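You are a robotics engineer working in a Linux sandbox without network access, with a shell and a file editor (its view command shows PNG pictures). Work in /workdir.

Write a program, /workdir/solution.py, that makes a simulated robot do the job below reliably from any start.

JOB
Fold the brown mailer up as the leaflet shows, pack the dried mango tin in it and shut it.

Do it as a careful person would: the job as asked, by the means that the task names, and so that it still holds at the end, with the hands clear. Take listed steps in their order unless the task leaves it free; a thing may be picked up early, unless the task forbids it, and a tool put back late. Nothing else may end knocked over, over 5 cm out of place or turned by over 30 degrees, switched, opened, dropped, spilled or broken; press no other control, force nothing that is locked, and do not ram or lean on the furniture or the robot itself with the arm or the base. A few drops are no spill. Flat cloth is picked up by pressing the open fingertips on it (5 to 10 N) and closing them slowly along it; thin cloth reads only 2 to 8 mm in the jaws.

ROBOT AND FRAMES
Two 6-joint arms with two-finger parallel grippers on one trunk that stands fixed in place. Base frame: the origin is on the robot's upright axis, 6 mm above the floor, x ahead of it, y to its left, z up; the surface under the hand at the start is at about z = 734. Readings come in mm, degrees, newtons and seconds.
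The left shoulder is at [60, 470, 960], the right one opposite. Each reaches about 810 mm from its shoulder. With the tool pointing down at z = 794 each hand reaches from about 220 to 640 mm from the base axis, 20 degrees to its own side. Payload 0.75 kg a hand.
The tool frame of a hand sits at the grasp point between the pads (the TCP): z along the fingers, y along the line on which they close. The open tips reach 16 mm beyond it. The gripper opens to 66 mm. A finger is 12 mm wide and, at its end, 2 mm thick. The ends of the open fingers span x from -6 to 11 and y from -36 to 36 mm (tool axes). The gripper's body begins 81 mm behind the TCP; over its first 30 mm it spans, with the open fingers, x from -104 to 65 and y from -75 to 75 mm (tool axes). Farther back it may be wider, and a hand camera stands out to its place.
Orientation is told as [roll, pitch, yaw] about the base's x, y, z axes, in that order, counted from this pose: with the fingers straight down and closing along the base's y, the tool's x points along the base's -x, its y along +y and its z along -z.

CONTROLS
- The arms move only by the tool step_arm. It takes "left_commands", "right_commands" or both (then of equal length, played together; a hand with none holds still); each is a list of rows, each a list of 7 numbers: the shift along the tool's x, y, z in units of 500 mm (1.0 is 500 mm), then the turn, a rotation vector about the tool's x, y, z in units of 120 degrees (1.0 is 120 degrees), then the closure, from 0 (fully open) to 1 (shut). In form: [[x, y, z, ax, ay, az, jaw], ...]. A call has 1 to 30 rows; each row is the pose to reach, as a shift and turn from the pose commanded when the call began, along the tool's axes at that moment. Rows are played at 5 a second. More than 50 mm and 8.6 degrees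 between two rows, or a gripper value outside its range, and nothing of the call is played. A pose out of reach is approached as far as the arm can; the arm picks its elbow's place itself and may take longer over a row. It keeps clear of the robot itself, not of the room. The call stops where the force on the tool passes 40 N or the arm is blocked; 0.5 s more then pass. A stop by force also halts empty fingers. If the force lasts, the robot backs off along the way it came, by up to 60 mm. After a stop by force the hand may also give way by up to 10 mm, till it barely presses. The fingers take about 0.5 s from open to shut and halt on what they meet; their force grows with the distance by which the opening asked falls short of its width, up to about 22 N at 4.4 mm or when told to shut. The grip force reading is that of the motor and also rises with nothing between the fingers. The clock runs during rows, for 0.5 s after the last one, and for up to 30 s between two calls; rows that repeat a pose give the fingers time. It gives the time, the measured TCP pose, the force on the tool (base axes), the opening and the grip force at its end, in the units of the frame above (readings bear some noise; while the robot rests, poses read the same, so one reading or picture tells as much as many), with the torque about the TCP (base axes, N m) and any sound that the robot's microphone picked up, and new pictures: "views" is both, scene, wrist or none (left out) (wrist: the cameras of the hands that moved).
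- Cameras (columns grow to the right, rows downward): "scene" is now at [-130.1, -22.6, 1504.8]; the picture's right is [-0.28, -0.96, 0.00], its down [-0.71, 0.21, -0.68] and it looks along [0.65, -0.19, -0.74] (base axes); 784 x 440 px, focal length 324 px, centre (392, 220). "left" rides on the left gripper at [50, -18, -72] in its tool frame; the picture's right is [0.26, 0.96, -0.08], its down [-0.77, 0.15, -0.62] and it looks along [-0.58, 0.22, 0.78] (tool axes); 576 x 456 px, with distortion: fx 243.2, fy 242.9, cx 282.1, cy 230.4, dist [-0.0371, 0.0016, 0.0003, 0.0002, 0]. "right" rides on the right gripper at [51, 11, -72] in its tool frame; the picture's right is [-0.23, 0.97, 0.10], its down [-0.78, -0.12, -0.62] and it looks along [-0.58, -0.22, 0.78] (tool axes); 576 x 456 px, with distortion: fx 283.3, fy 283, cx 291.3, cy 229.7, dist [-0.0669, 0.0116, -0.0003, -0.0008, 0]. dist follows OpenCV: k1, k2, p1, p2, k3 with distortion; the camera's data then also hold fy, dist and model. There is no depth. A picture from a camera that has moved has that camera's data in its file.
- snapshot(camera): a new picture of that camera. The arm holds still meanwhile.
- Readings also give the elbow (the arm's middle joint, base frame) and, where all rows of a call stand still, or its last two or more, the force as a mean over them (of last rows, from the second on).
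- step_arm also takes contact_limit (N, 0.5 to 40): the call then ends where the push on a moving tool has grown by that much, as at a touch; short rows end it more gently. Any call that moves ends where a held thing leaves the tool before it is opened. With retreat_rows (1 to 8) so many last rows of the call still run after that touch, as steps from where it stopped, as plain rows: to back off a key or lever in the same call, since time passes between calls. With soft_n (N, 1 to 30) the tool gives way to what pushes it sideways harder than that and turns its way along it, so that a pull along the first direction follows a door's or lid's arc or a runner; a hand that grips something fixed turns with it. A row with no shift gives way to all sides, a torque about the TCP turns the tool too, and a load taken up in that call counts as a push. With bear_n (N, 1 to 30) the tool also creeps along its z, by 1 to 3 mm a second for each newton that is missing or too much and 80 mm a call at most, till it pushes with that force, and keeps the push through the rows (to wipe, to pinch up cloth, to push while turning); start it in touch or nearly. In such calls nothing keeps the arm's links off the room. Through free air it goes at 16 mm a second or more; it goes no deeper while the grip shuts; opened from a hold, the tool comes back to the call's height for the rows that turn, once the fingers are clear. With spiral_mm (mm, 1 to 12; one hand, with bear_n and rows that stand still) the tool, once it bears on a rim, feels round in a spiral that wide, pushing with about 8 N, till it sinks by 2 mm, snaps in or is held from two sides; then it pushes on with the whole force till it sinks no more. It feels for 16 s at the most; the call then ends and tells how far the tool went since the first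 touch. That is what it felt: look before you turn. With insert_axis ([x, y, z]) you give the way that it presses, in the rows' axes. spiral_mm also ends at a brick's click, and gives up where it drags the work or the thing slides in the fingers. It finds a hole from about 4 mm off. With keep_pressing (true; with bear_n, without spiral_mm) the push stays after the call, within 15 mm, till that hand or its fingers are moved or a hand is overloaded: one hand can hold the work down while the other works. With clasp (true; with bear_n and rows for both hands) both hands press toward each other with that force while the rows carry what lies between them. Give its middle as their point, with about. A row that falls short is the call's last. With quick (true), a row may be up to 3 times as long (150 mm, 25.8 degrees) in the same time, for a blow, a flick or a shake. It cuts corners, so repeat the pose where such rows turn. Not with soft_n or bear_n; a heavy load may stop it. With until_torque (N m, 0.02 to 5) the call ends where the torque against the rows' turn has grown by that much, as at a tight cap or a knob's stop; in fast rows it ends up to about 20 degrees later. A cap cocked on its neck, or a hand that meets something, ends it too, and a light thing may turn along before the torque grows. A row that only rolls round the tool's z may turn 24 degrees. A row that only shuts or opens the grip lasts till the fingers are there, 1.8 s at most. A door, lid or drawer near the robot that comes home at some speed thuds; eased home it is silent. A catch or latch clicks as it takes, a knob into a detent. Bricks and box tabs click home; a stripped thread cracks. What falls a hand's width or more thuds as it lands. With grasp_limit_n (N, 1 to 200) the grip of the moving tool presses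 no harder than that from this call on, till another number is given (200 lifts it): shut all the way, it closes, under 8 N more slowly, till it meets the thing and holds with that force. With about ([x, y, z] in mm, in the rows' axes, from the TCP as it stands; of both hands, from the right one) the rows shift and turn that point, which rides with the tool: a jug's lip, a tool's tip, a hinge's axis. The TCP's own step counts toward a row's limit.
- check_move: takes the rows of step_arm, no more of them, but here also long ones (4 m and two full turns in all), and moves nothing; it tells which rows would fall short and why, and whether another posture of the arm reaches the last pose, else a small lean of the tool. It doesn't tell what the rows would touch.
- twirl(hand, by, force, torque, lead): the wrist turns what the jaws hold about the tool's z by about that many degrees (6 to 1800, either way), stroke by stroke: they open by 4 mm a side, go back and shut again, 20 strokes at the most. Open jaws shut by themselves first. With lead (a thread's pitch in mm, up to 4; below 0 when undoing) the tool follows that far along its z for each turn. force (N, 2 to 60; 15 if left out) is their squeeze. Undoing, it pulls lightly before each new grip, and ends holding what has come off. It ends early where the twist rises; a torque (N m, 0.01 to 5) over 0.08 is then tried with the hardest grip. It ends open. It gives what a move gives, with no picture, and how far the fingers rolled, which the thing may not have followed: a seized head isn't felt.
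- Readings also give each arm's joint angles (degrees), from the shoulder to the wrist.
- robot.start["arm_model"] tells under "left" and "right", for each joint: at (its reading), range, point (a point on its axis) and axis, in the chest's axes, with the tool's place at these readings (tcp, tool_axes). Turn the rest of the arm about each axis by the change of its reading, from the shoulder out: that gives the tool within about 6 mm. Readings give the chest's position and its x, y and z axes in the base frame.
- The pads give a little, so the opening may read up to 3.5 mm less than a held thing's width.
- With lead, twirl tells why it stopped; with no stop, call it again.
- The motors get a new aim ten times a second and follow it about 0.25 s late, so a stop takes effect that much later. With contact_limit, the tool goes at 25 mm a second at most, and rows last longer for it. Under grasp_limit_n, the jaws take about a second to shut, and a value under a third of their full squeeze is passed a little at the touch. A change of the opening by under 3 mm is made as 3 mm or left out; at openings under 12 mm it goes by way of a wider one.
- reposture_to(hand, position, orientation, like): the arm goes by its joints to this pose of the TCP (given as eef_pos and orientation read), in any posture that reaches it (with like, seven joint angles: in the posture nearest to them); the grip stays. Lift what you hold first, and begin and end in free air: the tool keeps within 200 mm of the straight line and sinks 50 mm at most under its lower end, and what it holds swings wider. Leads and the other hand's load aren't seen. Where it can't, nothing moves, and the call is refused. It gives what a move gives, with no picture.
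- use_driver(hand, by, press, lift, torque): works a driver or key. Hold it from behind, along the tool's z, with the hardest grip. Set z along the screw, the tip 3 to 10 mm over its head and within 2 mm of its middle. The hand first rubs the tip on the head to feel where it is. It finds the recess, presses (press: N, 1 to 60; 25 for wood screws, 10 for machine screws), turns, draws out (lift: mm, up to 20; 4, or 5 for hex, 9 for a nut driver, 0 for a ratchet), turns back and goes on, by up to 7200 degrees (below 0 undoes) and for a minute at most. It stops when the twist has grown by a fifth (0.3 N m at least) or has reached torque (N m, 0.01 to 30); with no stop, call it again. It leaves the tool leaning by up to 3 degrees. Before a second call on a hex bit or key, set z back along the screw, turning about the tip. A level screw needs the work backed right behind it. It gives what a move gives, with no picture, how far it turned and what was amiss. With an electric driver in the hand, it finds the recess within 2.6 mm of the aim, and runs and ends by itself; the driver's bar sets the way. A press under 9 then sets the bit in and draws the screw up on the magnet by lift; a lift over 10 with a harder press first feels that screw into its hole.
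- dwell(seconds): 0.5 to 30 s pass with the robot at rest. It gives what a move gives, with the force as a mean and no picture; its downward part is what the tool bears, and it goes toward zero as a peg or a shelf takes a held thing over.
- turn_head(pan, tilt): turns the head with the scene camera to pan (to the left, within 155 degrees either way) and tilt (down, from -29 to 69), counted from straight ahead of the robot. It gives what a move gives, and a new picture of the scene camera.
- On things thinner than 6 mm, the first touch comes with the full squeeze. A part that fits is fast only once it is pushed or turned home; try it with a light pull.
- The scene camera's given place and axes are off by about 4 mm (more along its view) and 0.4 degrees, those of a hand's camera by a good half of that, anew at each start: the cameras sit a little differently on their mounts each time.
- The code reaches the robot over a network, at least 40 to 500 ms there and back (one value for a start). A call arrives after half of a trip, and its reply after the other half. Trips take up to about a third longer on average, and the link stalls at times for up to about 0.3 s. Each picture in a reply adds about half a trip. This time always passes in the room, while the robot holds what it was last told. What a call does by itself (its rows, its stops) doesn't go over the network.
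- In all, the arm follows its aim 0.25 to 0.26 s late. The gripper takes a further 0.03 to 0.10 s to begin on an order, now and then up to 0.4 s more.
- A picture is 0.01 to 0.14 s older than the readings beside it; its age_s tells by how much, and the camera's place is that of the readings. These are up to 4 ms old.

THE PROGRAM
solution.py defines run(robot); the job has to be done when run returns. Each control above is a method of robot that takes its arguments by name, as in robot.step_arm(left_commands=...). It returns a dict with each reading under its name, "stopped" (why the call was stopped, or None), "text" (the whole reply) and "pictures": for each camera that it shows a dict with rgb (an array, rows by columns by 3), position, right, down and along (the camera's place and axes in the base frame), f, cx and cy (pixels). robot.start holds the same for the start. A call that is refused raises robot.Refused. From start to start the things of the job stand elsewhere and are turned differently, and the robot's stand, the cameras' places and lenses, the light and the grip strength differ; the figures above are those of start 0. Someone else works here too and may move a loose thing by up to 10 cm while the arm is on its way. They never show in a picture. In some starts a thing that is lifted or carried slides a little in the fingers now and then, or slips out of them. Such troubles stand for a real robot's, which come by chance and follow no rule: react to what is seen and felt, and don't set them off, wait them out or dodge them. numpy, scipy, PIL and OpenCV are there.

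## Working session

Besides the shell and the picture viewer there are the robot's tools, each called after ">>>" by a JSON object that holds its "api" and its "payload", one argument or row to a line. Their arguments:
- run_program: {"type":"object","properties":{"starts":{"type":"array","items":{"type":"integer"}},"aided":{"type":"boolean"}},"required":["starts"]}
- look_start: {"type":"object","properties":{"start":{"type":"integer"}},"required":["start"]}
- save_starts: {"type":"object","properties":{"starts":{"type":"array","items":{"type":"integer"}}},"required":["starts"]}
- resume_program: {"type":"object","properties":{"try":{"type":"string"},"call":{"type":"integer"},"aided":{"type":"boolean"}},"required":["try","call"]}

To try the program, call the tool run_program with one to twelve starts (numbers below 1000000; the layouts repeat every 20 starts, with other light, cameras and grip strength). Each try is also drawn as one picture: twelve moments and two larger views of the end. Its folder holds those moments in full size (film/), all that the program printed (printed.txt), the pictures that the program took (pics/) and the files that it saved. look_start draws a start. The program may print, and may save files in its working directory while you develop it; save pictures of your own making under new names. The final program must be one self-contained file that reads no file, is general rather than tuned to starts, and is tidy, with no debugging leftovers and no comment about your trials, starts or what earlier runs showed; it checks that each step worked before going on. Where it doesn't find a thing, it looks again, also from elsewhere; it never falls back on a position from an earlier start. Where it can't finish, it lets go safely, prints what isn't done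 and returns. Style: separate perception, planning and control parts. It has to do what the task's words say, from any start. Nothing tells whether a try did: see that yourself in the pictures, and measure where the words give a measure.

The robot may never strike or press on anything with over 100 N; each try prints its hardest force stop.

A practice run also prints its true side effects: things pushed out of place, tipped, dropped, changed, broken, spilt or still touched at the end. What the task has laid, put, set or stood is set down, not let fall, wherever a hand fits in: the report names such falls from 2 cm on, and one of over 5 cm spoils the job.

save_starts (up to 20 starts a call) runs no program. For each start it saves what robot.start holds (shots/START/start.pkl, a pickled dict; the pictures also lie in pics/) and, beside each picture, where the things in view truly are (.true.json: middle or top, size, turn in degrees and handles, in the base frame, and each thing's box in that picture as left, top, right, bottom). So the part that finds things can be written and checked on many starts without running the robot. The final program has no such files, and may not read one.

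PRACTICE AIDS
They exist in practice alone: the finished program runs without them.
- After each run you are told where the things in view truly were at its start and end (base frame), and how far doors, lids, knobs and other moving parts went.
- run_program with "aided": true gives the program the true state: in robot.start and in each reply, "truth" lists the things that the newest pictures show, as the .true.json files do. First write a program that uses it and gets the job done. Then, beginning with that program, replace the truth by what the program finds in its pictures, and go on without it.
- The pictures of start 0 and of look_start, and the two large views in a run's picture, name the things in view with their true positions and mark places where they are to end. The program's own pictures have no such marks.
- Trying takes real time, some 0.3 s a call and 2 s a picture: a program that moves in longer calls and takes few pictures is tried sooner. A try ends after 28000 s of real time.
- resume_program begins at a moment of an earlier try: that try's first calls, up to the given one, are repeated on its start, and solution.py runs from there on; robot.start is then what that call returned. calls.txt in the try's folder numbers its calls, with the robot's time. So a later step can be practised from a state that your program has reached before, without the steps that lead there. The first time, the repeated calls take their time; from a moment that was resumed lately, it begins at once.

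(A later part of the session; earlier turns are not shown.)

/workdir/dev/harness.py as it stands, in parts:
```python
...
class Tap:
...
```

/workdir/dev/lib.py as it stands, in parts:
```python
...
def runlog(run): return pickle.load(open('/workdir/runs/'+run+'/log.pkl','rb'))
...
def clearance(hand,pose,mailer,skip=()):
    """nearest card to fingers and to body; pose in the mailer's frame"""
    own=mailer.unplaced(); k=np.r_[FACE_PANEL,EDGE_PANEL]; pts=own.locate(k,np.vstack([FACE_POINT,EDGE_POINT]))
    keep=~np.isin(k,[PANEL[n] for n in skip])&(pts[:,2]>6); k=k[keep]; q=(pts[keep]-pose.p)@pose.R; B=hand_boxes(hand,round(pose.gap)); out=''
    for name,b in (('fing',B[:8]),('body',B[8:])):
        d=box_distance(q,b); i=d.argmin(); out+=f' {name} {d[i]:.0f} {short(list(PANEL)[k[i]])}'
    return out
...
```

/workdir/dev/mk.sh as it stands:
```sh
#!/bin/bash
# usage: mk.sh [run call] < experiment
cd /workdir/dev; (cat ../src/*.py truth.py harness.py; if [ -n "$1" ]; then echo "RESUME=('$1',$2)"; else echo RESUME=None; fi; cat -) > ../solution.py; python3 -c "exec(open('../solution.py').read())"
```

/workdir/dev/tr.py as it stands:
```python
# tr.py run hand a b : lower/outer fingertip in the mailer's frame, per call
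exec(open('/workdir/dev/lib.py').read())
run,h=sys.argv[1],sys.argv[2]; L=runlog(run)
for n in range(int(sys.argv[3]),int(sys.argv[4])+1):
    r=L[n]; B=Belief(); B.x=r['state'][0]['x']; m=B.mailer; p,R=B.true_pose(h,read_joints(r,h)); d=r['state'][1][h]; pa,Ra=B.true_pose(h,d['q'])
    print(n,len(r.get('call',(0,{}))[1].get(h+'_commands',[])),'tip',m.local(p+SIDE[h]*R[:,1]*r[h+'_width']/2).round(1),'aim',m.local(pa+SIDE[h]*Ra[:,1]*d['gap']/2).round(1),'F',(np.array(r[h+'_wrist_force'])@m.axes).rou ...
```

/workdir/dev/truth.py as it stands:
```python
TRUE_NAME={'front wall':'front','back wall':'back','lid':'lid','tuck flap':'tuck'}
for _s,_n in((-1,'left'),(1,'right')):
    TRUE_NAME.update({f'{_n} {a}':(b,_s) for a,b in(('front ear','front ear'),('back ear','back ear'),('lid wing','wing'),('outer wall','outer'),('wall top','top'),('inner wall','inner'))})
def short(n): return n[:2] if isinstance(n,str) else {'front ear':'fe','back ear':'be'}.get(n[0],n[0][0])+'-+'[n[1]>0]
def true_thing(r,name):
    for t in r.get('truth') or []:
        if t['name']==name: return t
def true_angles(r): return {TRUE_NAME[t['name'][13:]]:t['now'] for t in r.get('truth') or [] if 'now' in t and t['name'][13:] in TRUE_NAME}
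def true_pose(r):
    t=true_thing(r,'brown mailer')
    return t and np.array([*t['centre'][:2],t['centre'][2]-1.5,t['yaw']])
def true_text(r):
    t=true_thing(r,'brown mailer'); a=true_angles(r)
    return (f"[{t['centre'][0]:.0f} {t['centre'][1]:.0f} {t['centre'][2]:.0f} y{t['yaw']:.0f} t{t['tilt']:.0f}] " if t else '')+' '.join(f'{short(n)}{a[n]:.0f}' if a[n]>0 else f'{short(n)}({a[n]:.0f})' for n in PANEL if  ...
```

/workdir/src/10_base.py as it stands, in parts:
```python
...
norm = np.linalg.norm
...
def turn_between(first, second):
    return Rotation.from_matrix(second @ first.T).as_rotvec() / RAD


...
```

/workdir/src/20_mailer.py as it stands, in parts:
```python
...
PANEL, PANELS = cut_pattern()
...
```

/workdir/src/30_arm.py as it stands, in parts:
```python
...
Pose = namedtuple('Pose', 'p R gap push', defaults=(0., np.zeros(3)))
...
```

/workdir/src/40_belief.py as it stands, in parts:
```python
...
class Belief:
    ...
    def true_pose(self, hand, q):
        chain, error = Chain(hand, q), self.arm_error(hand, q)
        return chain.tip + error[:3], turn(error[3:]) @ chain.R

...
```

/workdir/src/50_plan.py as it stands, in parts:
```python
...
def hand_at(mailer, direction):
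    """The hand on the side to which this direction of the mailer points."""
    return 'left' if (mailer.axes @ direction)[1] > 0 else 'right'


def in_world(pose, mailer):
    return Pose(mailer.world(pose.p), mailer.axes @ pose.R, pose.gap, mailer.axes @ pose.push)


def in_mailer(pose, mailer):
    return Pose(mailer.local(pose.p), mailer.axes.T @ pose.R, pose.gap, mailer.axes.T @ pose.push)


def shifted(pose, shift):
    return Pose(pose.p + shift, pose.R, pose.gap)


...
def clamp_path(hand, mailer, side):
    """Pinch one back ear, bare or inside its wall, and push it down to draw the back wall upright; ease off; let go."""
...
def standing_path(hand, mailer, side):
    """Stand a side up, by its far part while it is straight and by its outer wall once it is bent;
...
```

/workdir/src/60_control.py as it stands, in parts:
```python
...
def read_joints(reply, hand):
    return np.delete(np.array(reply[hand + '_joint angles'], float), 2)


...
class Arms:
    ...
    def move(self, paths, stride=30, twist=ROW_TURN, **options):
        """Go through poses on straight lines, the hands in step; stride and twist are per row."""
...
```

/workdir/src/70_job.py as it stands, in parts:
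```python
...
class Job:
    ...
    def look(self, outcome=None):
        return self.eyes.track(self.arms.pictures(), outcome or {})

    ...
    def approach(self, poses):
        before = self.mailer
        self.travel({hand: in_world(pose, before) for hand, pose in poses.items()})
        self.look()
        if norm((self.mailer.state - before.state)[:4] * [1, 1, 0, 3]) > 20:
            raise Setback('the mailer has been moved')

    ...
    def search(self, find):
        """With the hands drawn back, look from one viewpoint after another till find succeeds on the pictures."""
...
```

View /tmp/m.png

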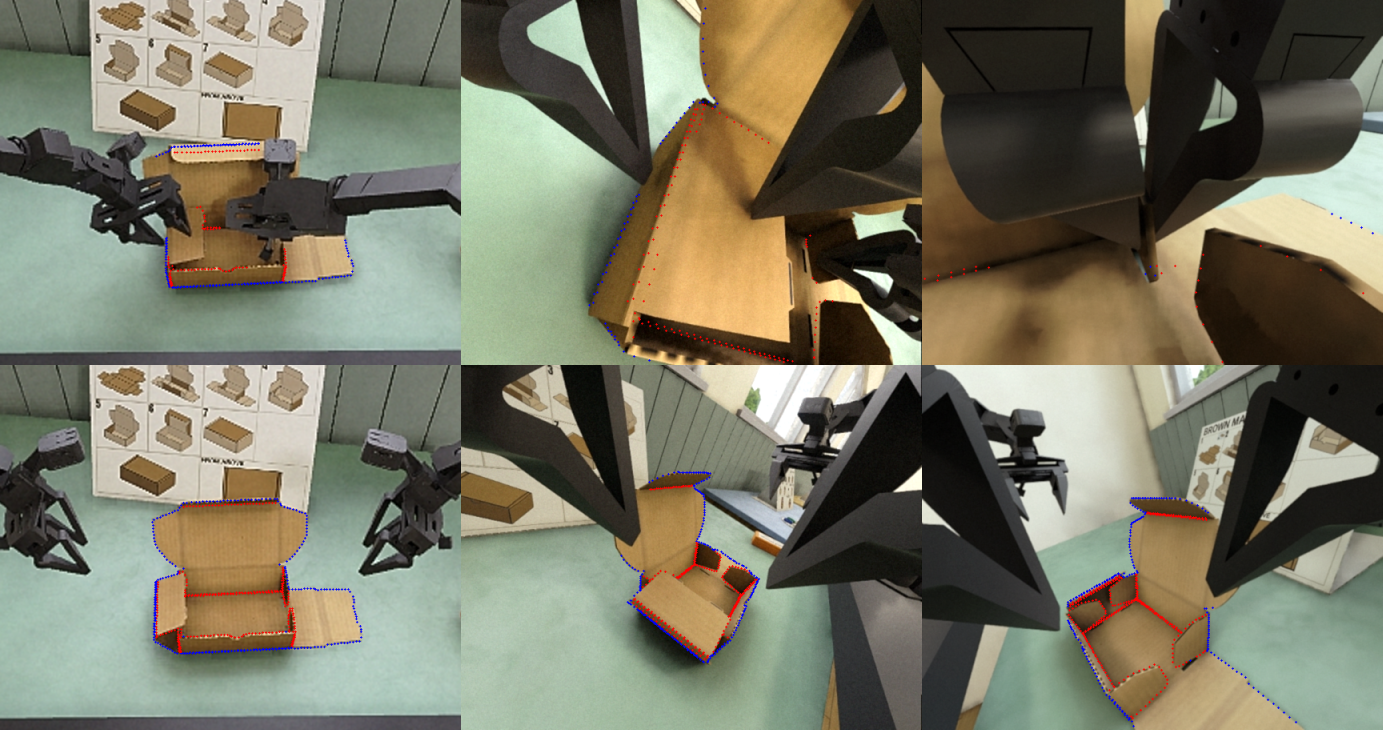

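```bash
cd /workdir && python3 dev/tr.py 117_start142 left 95 99;python3 dev/tr.py 117_start142 right 95 98 | cut -c1-90; cat > dev/walls.py <<'E'
exec(open('/workdir/dev/lib.py').read())
for run in sorted(os.listdir('runs'))[-int(sys.argv[1]):]:
    if not os.path.exists(f'runs/{run}/log.pkl'): continue
    try: L=runlog(run)
    except Exception: continue
    best=max(L,key=lambda n:true_angles(L[n]).get('back',0)); a=true_angles(L[best])
    if a.get('back',0)<100: continue
    r=L[best]; B=Belief(); B.x=r['state'][0]['x']; m=B.mailer; out=[]
    for h,nm in ((hand_at(m,-Y),'front'),(hand_at(m,Y),'back')):
        p,R=B.true_pose(h,read_joints(r,h)); d=r['state'][1][h]; pa,Ra=B.true_pose(h,d['q'])
        e=true_angles(L[best+3]).get(nm,0)
        out.append(f"{nm} {a.get(nm,0):.0f}>{e:.0f} lag{((p-pa)@m.axes).round().astype(int)} F{norm(r[h+'_wrist_force']):.0f}")
    print(run[4:],*out,'STOP'*bool(r['stopped']))
E
python3 dev/walls.py 22
```

```text
95 1 tip [ 27.8 -33.2  26.5] aim [ 22.6 -35.8  29.9] F [ 0. -2.  5.] q5 41 [409 54 737 y-174 t0] fr136 ba102 li19 tu68 fe-(-2) fe+(-2)
96 0 tip [ 27.8 -33.2  26.5] aim [ 22.6 -35.8  29.9] F [ 0. -3.  5.] q5 41 [409 54 737 y-174 t0] fr136 ba134 li(-27) tu81 fe-(-2) fe+(-2)
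97 17 tip [ 24.6 -29.7  24.7] aim [ 24.6 -29.8  24.5] F [ 3. -5.  6.] q5 39 [412 53 737 y-174 t0] fr142 ba139 li(-27) tu88 fe-(-13) be-(-8) fe+(-13) be+(-8)
98 6 tip [  20.  -156.8   44.7] aim [  24.  -160.9   36.3] F [-4.  3. -6.] q5 48 [411 53 737 y-175 t0] fr83 ba73 li(-8) tu69
99 15 tip [ -25.  -179.4  180.1] aim [ -25.9 -180.8  172.3] F [-1.  1. -3.] q5 56 [411 53 737 y-175 t0] fr83 ba73 li(-8) tu69
95 1 tip [20.7 52.3 48.3] aim [18.3 62.8 39.3] F [4. 5. 9.] q5 44 [409 54 737 y-174 t0] fr
96 13 tip [20.9 28.1 34.2] aim [24.  30.6 29.3] F [ 5.  9. 12.] q5 43 [409 54 737 y-174 t0
97 17 tip [18.4 25.8 32.1] aim [18.4 26.2 31.4] F [1. 2. 4.] q5 43 [412 53 737 y-174 t0] f
98 6 tip [ 20.3 158.1  44.8] aim [ 24.  160.9  36.3] F [-5. -2. -5.] q5 51 [411 53 737 y-1
start130 front 146>86 lag[0 0 0] F5 back 139>74 lag[0 0 0] F9 STOP
start131 front 151>89 lag[-1  3  4] F20 back 147>80 lag[-8 -8  4] F25 
start132 front 147>86 lag[-2  5  6] F16 back 143>76 lag[-5 -2  6] F18 
start133 front 150>88 lag[5 1 4] F18 back 147>80 lag[-11  -8   4] F27 
start134 front 149>88 lag[7 0 4] F18 back 144>78 lag[1 2 0] F26 
start135 front 149>88 lag[4 0 4] F16 back 147>80 lag[-9 -8  5] F26 
start136 front 150>88 lag[1 2 4] F22 back 149>82 lag[-9 -7  3] F28 
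start138 front 151>89 lag[0 3 3] F21 back 145>78 lag[1 0 1] F29 
start139 front 148>87 lag[3 3 4] F17 back 146>79 lag[-4 -4  4] F24 
start140 front 150>88 lag[1 0 2] F20 back 147>79 lag[-6 -6  4] F25 
start141 front 150>87 lag[3 1 1] F27 back 144>78 lag[-1 -2  5] F22 
start142 front 142>83 lag[0 0 0] F8 back 139>73 lag[0 0 0] F5 STOP
start143 front 150>88 lag[-1  1  2] F22 back 146>80 lag[-7 -7  5] F22 
start144 front 149>88 lag[5 1 3] F17 back 147>80 lag[-11  -8   4] F27 
start145 front 149>87 lag[-1  0  2] F23 back 147>80 lag[-5 -6  5] F24 
start146 front 149>86 lag[ 4 -2 -2] F27 back 144>77 lag[-4  1  5] F22 
start147 front 152>89 lag[3 1 3] F22 back 144>78 lag[-4 -4  3] F25 
start148 front 150>88 lag[3 6 4] F22 back 144>77 lag[-5 -2  5] F21 
start149 front 148>86 lag[-3  6  5] F17 back 144>78 lag[-2 -2  7] F22 
start157 front 149>86 lag[-3 -3 -1] F29 back 142>75 lag[-6  7 -1] F26 
```

```bash
cd /workdir && cat > dev/clamps.py <<'E'
exec(open('/workdir/dev/lib.py').read())
for run in sorted(os.listdir('runs'))[-int(sys.argv[1]):]:
    try: L=runlog(run)
    except Exception: continue
    T=open(f'runs/{run}/printed.txt').read(); out=[]
    def ang(n,k):
        for i in (0,-1,1,2,-2):
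            a=true_angles(L[n+i]) if n+i in L else {}
            if k in a: return round(a[k])
        return '?'
    ears=[int(x) for x in re.findall(r'STEP #(\d+) \d+s (?:fold the \w+ \w+ ear|get the left side)',T)]
    if not ears: continue
    out.append('ba '+' '.join(str(ang(n,'back')) for n in ears)+' fr '+str(ang(ears[-1],'front')))
    for n,s in re.findall(r'STEP #(\d+) \d+s roll the (\w+)',T)[:3]:
        n=int(n); s=-1 if s=='left' else 1; looks=[k for k in range(n+1,n+25) if k in L and len(L[k]['pics'])==3]; k=looks[2]
        out.append(f"| clamp {ang(looks[1],'back')} F{L[looks[1]][('right' if s<0 else 'left')+'_wrist_force'][2]:.0f} tip {ang(k,'back')} sq ba{ang(k+1,'back')} fr{ang(k+1,'front')} t{ang(k+1,('top',s))} >t{ang(k+3,('top',s))}")
    print(run[9:],*out)
E
python3 dev/clamps.py 22
```

```text
130 ba 71 70 68 68 67 fr 86 | clamp 86 F14 tip 84 sq ba84 fr86 t71 >t80 | clamp 88 F15 tip 88 sq ba88 fr90 t72 >t80
131 ba 77 76 73 73 72 fr 87 | clamp 92 F12 tip 89 sq ba88 fr89 t75 >t81 | clamp 89 F16 tip 89 sq ba89 fr90 t71 >t81
132 ba 74 74 68 68 67 fr 79 | clamp 92 F16 tip 90 sq ba89 fr86 t76 >t81 | clamp 89 F18 tip 89 sq ba89 fr90 t71 >t81
133 ba 78 78 73 73 72 fr 80 | clamp 92 F13 tip 90 sq ba88 fr88 t75 >t80 | clamp 89 F19 tip 89 sq ba89 fr90 t71 >t81
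134 ba 76 76 70 70 70 fr 80 | clamp 88 F13 tip 85 sq ba84 fr87 t73 >t81 | clamp 88 F14 tip 88 sq ba88 fr90 t72 >t81
135 ba 76 76 73 72 73 fr 80 | clamp 91 F16 tip 90 sq ba88 fr87 t74 >t81 | clamp 89 F18 tip 89 sq ba89 fr89 t72 >t80
136 ba 79 78 74 74 73 fr 88 | clamp 92 F15 tip 89 sq ba89 fr87 t72 >t81 | clamp 89 F16 tip 89 sq ba89 fr90 t98 >t80
138 ba 74 74 71 71 70 fr 89 | clamp 92 F13 tip 89 sq ba88 fr89 t71 >t80 | clamp 89 F18 tip 89 sq ba89 fr89 t71 >t81
139 ba 78 77 72 72 72 fr 80 | clamp 92 F12 tip 89 sq ba88 fr87 t74 >t82 | clamp 89 F19 tip 89 sq ba89 fr90 t71 >t81
140 ba 77 77 72 72 72 fr 80 | clamp 92 F16 tip 88 sq ba88 fr88 t71 >t80 | clamp 89 F17 tip 89 sq ba89 fr90 t89 >t81
141 ba 77 76 71 71 72 fr 80 | clamp 91 F13 tip 89 sq ba88 fr87 t74 >t80 | clamp 89 F18 tip 88 sq ba88 fr90 t74 >t81
142 ba 70 70 66 66 63 fr 75 | clamp 82 F16 tip 82 sq ba82 fr83 t70 >t71 | clamp 83 F17 tip 80 sq ba81 fr83 t63 >t63 | clamp 83 F17 tip 81 sq ba82 fr83 t64 >t65
143 ba 78 77 72 72 72 fr 88 | clamp 92 F14 tip 89 sq ba88 fr88 t75 >t81 | clamp 89 F16 tip 89 sq ba89 fr89 t71 >t80
144 ba 79 78 74 74 72 fr 80 | clamp 92 F14 tip 89 sq ba89 fr87 t73 >t81 | clamp 89 F17 tip 89 sq ba89 fr89 t71 >t81
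145 ba 79 73 72 72 fr 80 | clamp 92 F14 tip 89 sq ba88 fr87 t75 >t80 | clamp 90 F17 tip 90 sq ba90 fr90 t70 >t83
146 ba 76 75 70 70 70 fr 86 | clamp 89 F12 tip 87 sq ba86 fr86 t71 >t82 | clamp 88 F15 tip 88 sq ba88 fr90 t95 >t81
147 ba 76 76 70 70 68 fr 88 | clamp 91 F13 tip 88 sq ba88 fr88 t72 >t81 | clamp 89 F16 tip 89 sq ba89 fr90 t71 >t81
148 ba 75 75 70 69 70 fr 81 | clamp 92 F14 tip 89 sq ba89 fr88 t70 >t80 | clamp 89 F17 tip 89 sq ba89 fr89 t70 >t82
149 ba 76 75 71 71 71 fr 79 | clamp 92 F16 tip 89 sq ba89 fr87 t71 >t81 | clamp 89 F15 tip 89 sq ba89 fr90 t72 >t81
157 ba 70 70 68 68 68 fr 79 | clamp 92 F16 tip 90 sq ba89 fr87 t71 >t81 | clamp 90 F18 tip 90 sq ba90 fr89 t70 >t81
```

```bash
cd /workdir && python3 - <<'E'
exec(open('/workdir/dev/lib.py').read())
for run in ('116_start130','116_start134','117_start146','117_start142','116_start132','117_start157','117_start143'):
    L=runlog(run); T=open(f'runs/{run}/printed.txt').read(); n=int(re.search(r'STEP #(\d+) \d+s roll the left',T)[1])
    k=[k for k in range(n+1,n+25) if len(L[k]['pics'])==3][1]
    r=L[k]; B=Belief(); B.x=r['state'][0]['x']; m=B.mailer; p,R=B.true_pose('right',read_joints(r,'right')); pa,Ra=B.true_pose('right',r['state'][1]['right']['q'])
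    P=in_mailer(Pose(p,R,r['right_width']),m); ear=PANEL['back ear',1]
    print(run[9:],[round(m[x]) for x in ('front','back','lid','tuck')],clearance('right',P,m,[('back ear',1)]),'on ear',((p-m.t[ear])@m.R[ear]).round(),'turnlag',(turn_between(Ra,R)@m.axes).round(1),'lag',((p-pa)@m.axes).round(1),r['right_grasp_force'])
E
grep -n "def hand_boxes" -A16 src/30_arm.py
```

```text
130 [87, 82, -5, 54]  fing -2 fe+ body 8 fr on ear [123.  67.   2.] turnlag [-0.6 -0.  -0.5] lag [ 0.4 -1.9 -5.5] 26.9
134 [88, 86, -7, 52]  fing -0 fe+ body 7 fr on ear [124.  68.   3.] turnlag [-0.6 -0.4 -0.4] lag [ 4.7 -1.1 -8.2] 32.6
146 [86, 86, -7, 51]  fing -0 fe+ body 8 tu on ear [124.  71.   2.] turnlag [-0.6 -0.3 -0.4] lag [ 2.4 -2.7 -5. ] 24.8
142 [83, 82, -9, 70]  fing 3 fe+ body 2 tu on ear [118.  70.   3.] turnlag [-0.4  0.  -0.9] lag [ 1.3  1.1 -3.8] 32.7
132 [86, 91, -14, 52]  fing 1 fe+ body 6 tu on ear [121.  76.   3.] turnlag [-0.2  0.2 -0.2] lag [-0.8 -1.6 -2.4] 33.4
157 [86, 92, -19, 70]  fing -1 fe+ body 2 tu on ear [121.  73.   3.] turnlag [-0.4 -0.4 -0.6] lag [ 2.7 -1.8 -6.6] 23.9
143 [88, 90, -13, 52]  fing -2 fe+ body 9 tu on ear [122.  74.   1.] turnlag [-0.4 -0.3  0.2] lag [ 2.  -2.3 -4. ] 32.9
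57:def hand_boxes(hand, gap):
58-    """Boxes round a hand, as low and high corners from its fingertips: fingers first, camera last."""
59-    slices = [(-8, 8, 9, -16, 0), (-15, 12, 16, -32, -16), (-22, 18, 22, -50, -32), (-30, 26, 25, -96, -50)]
60-    boxes = [[(x0, min(s * gap / 2, s * (gap / 2 + thick)), z0), (x1, max(s * gap / 2, s * (gap / 2 + thick)), z1)]
61-             for x0, x1, thick, z0, z1 in slices for s in (-1, 1)]
62-    eye = -15 * SIDE[hand]
63-    boxes += [[(-26, -76, -128), (24, 76, -94)], [(-44, -22, -165), (22, 22, -96)],
64-              [(-32, -32, -250), (30, 32, -160)], [(-108, -23, -158), (-44, 23, -102)],
65-              [(24, eye - 20, -118), (66, eye + 20, -82)]]
66-    return np.array(boxes, float)
67-
68-
69-@lru_cache(maxsize=512)
70-def hand_points(hand, gap):
71-    """Points on the outside of a hand, from its fingertips: 32 on the fingers, then the body."""
72-    rings = [(-5, 5, 2, 0), (-13, 10, 11, -22), (-21, 17, 22, -47), (-30, 26, 25, -73)]
73-    fingers = [(x, s * (gap / 2 + y), z)
```

```bash
cd /workdir && dev/mk.sh 117_start142 164 <<'E'
def main(j):
    side=-1; hand,other='left','right'
    j.approach({hand: shifted(standing_path(hand, j.mailer, side)[0], 10 * Z), other: clamp_path(other, j.mailer, -side)[0]})
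    *clamp, firm, easy, free, away = [in_world(pose, j.mailer) for pose in clamp_path(other, j.mailer, -side)]
    Tap.verbose=1
    j.arms.move({other: clamp[:2]}, stride=5)
    j.arms.move({other: clamp[2:3]}, stride=5,pause=2)
    Tap.verbose=3
    j.arms.move({other: clamp[3:]}, stride=5)
    j.arms.move({other: [firm]}, stride=5)
    j.look({'back':91})
    j.arms.move({other: [firm._replace(push=-22*Z)]}, stride=5)
    j.look({'back':91})
E
```

```text
(no output)
```

>>> {"api": "resume_program", "payload": {
  "try": "117_start142",
  "call": 164,
  "aided": true
}}

```text
start 142: the program ran to its end; ended at 620 s after 9 calls; force stops 1, the hardest at 40 N; side effects: mailer right back ear is still touched; mailer flap is still touched; picture: runs/118_start142/film.png
truly, at the start (base frame, mm): brown mailer middle [327.0, 132.0, 737.0], turned -92.0 degrees; dried mango tin middle [304.0, -140.0, 752.0], turned 36.0 degrees; brown mailer inside top [331.0, 131.0, 738.0], turned -92.0 degrees; brown mailer right inner wall middle [320.0, -45.0, 737.0], turned to 0.0 degrees (shut 90.0, open 0.0); brown mailer right wall top middle [321.0, -16.0, 737.0], turned to 0.0 degrees (shut 90.0, open 0.0); brown mailer right outer wall middle [322.0, 14.0, 737.0], turned to -0.0 degrees (shut 90.0, open 0.0); brown mailer left outer wall middle [331.0, 249.0, 737.0], turned to -0.0 degrees (shut 90.0, open 0.0); brown mailer left wall top middle [332.0, 279.0, 737.0], turned to 0.0 degrees (shut 90.0, open 0.0); brown mailer left back ear middle [412.0, 241.0, 737.0], turned to 0.0 degrees (shut 90.0, open 0.0); brown mailer right back ear middle [404.0, 16.0, 737.0], turned to 0.0 degrees (shut 90.0, open 0.0); brown mailer left inner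 wall middle [333.0, 308.0, 737.0], turned to 0.0 degrees (shut 90.0, open 0.0); brown mailer right front ear middle [241.0, 22.0, 737.0], turned to -0.0 degrees (shut 90.0, open 0.0); brown mailer left front ear middle [249.0, 247.0, 737.0], turned to -0.0 degrees (shut 90.0, open 0.0); brown mailer back wall middle [410.0, 129.0, 737.0], turned to -0.0 degrees (shut 90.0, open 0.0); brown mailer front wall middle [244.0, 135.0, 737.0], turned to 0.0 degrees (shut 90.0, open 0.0); brown mailer left lid wing middle [496.0, 224.0, 737.0], turned to 0.0 degrees (shut 90.0, open 0.0)
truly, at the end (base frame, mm): brown mailer middle [405.0, 12.0, 737.0], turned -94.0 degrees; dried mango tin middle [352.0, -424.0, 752.0], turned 14.0 degrees; brown mailer inside top [409.0, 12.0, 738.0], turned -94.0 degrees; brown mailer right back ear middle [433.0, -77.0, 764.0], turned to 90.9 degrees (shut 90.0, open 0.0); brown mailer right outer wall middle [397.0, -105.0, 737.0], turned to 0.9 degrees (shut 90.0, open 0.0); brown mailer right front ear middle [364.0, -75.0, 765.0], turned to 86.6 degrees (shut 90.0, open 0.0); brown mailer left inner wall middle [416.0, 183.0, 766.0], turned to 0.6 degrees (shut 90.0, open 0.0); brown mailer right wall top middle [395.0, -135.0, 738.0], turned to 0.0 degrees (shut 90.0, open 0.0); brown mailer left wall top middle [414.0, 156.0, 756.0], turned to 0.5 degrees (shut 90.0, open 0.0); brown mailer right lid wing middle [476.0, -92.0, 843.0], turned to 0.3 degrees (shut 90.0, open 0.0); brown mailer back wall middle [463.0, 8.0, 763.0], turned to 85.2 degrees (shut 90.0, open 0.0); brown mailer right inner wall middle [393.0, -164.0, 738.0], turned to -0.0 degrees (shut 90.0, open 0.0); brown mailer front wall middle [345.0, 16.0,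 763.0], turned to 83.3 degrees (shut 90.0, open 0.0); brown mailer left outer wall middle [412.0, 128.0, 746.0], turned to 19.6 degrees (shut 90.0, open 0.0); brown mailer lid middle [482.0, 7.0, 842.0], turned to -12.3 degrees (shut 90.0, open 0.0); brown mailer left front ear middle [376.0, 101.0, 765.0], turned to 89.8 degrees (shut 90.0, open 0.0)
truly, parts that move: brown mailer right inner wall turns from 90 (shut) to 0 (open) degrees: 0 at the start, 0 to 0 on the way, -0 at the end; brown mailer right wall top turns from 90 (shut) to 0 (open) degrees: 0 at the start, 0 to 0 on the way, 0 at the end; brown mailer right outer wall turns from 90 (shut) to 0 (open) degrees: -0 at the start, -0 to 2.1 on the way, 0.9 at the end; brown mailer left outer wall turns from 90 (shut) to 0 (open) degrees: -0 at the start, -0 to 19.7 on the way, 19.6 at the end; brown mailer left wall top turns from 90 (shut) to 0 (open) degrees: 0 at the start, 0 to 6.4 on the way, 0.5 at the end; brown mailer left back ear turns from 90 (shut) to 0 (open) degrees: 0 at the start, -8.1 to 165.8 on the way, 85.4 at the end; brown mailer right back ear turns from 90 (shut) to 0 (open) degrees: 0 at the start, -8.1 to 172 on the way, 90.9 at the end; brown mailer left inner wall turns from 90 (shut) to 0 (open) degrees: 0 at the start, 0 to 5.5 on the way, 0.6 at the end
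```

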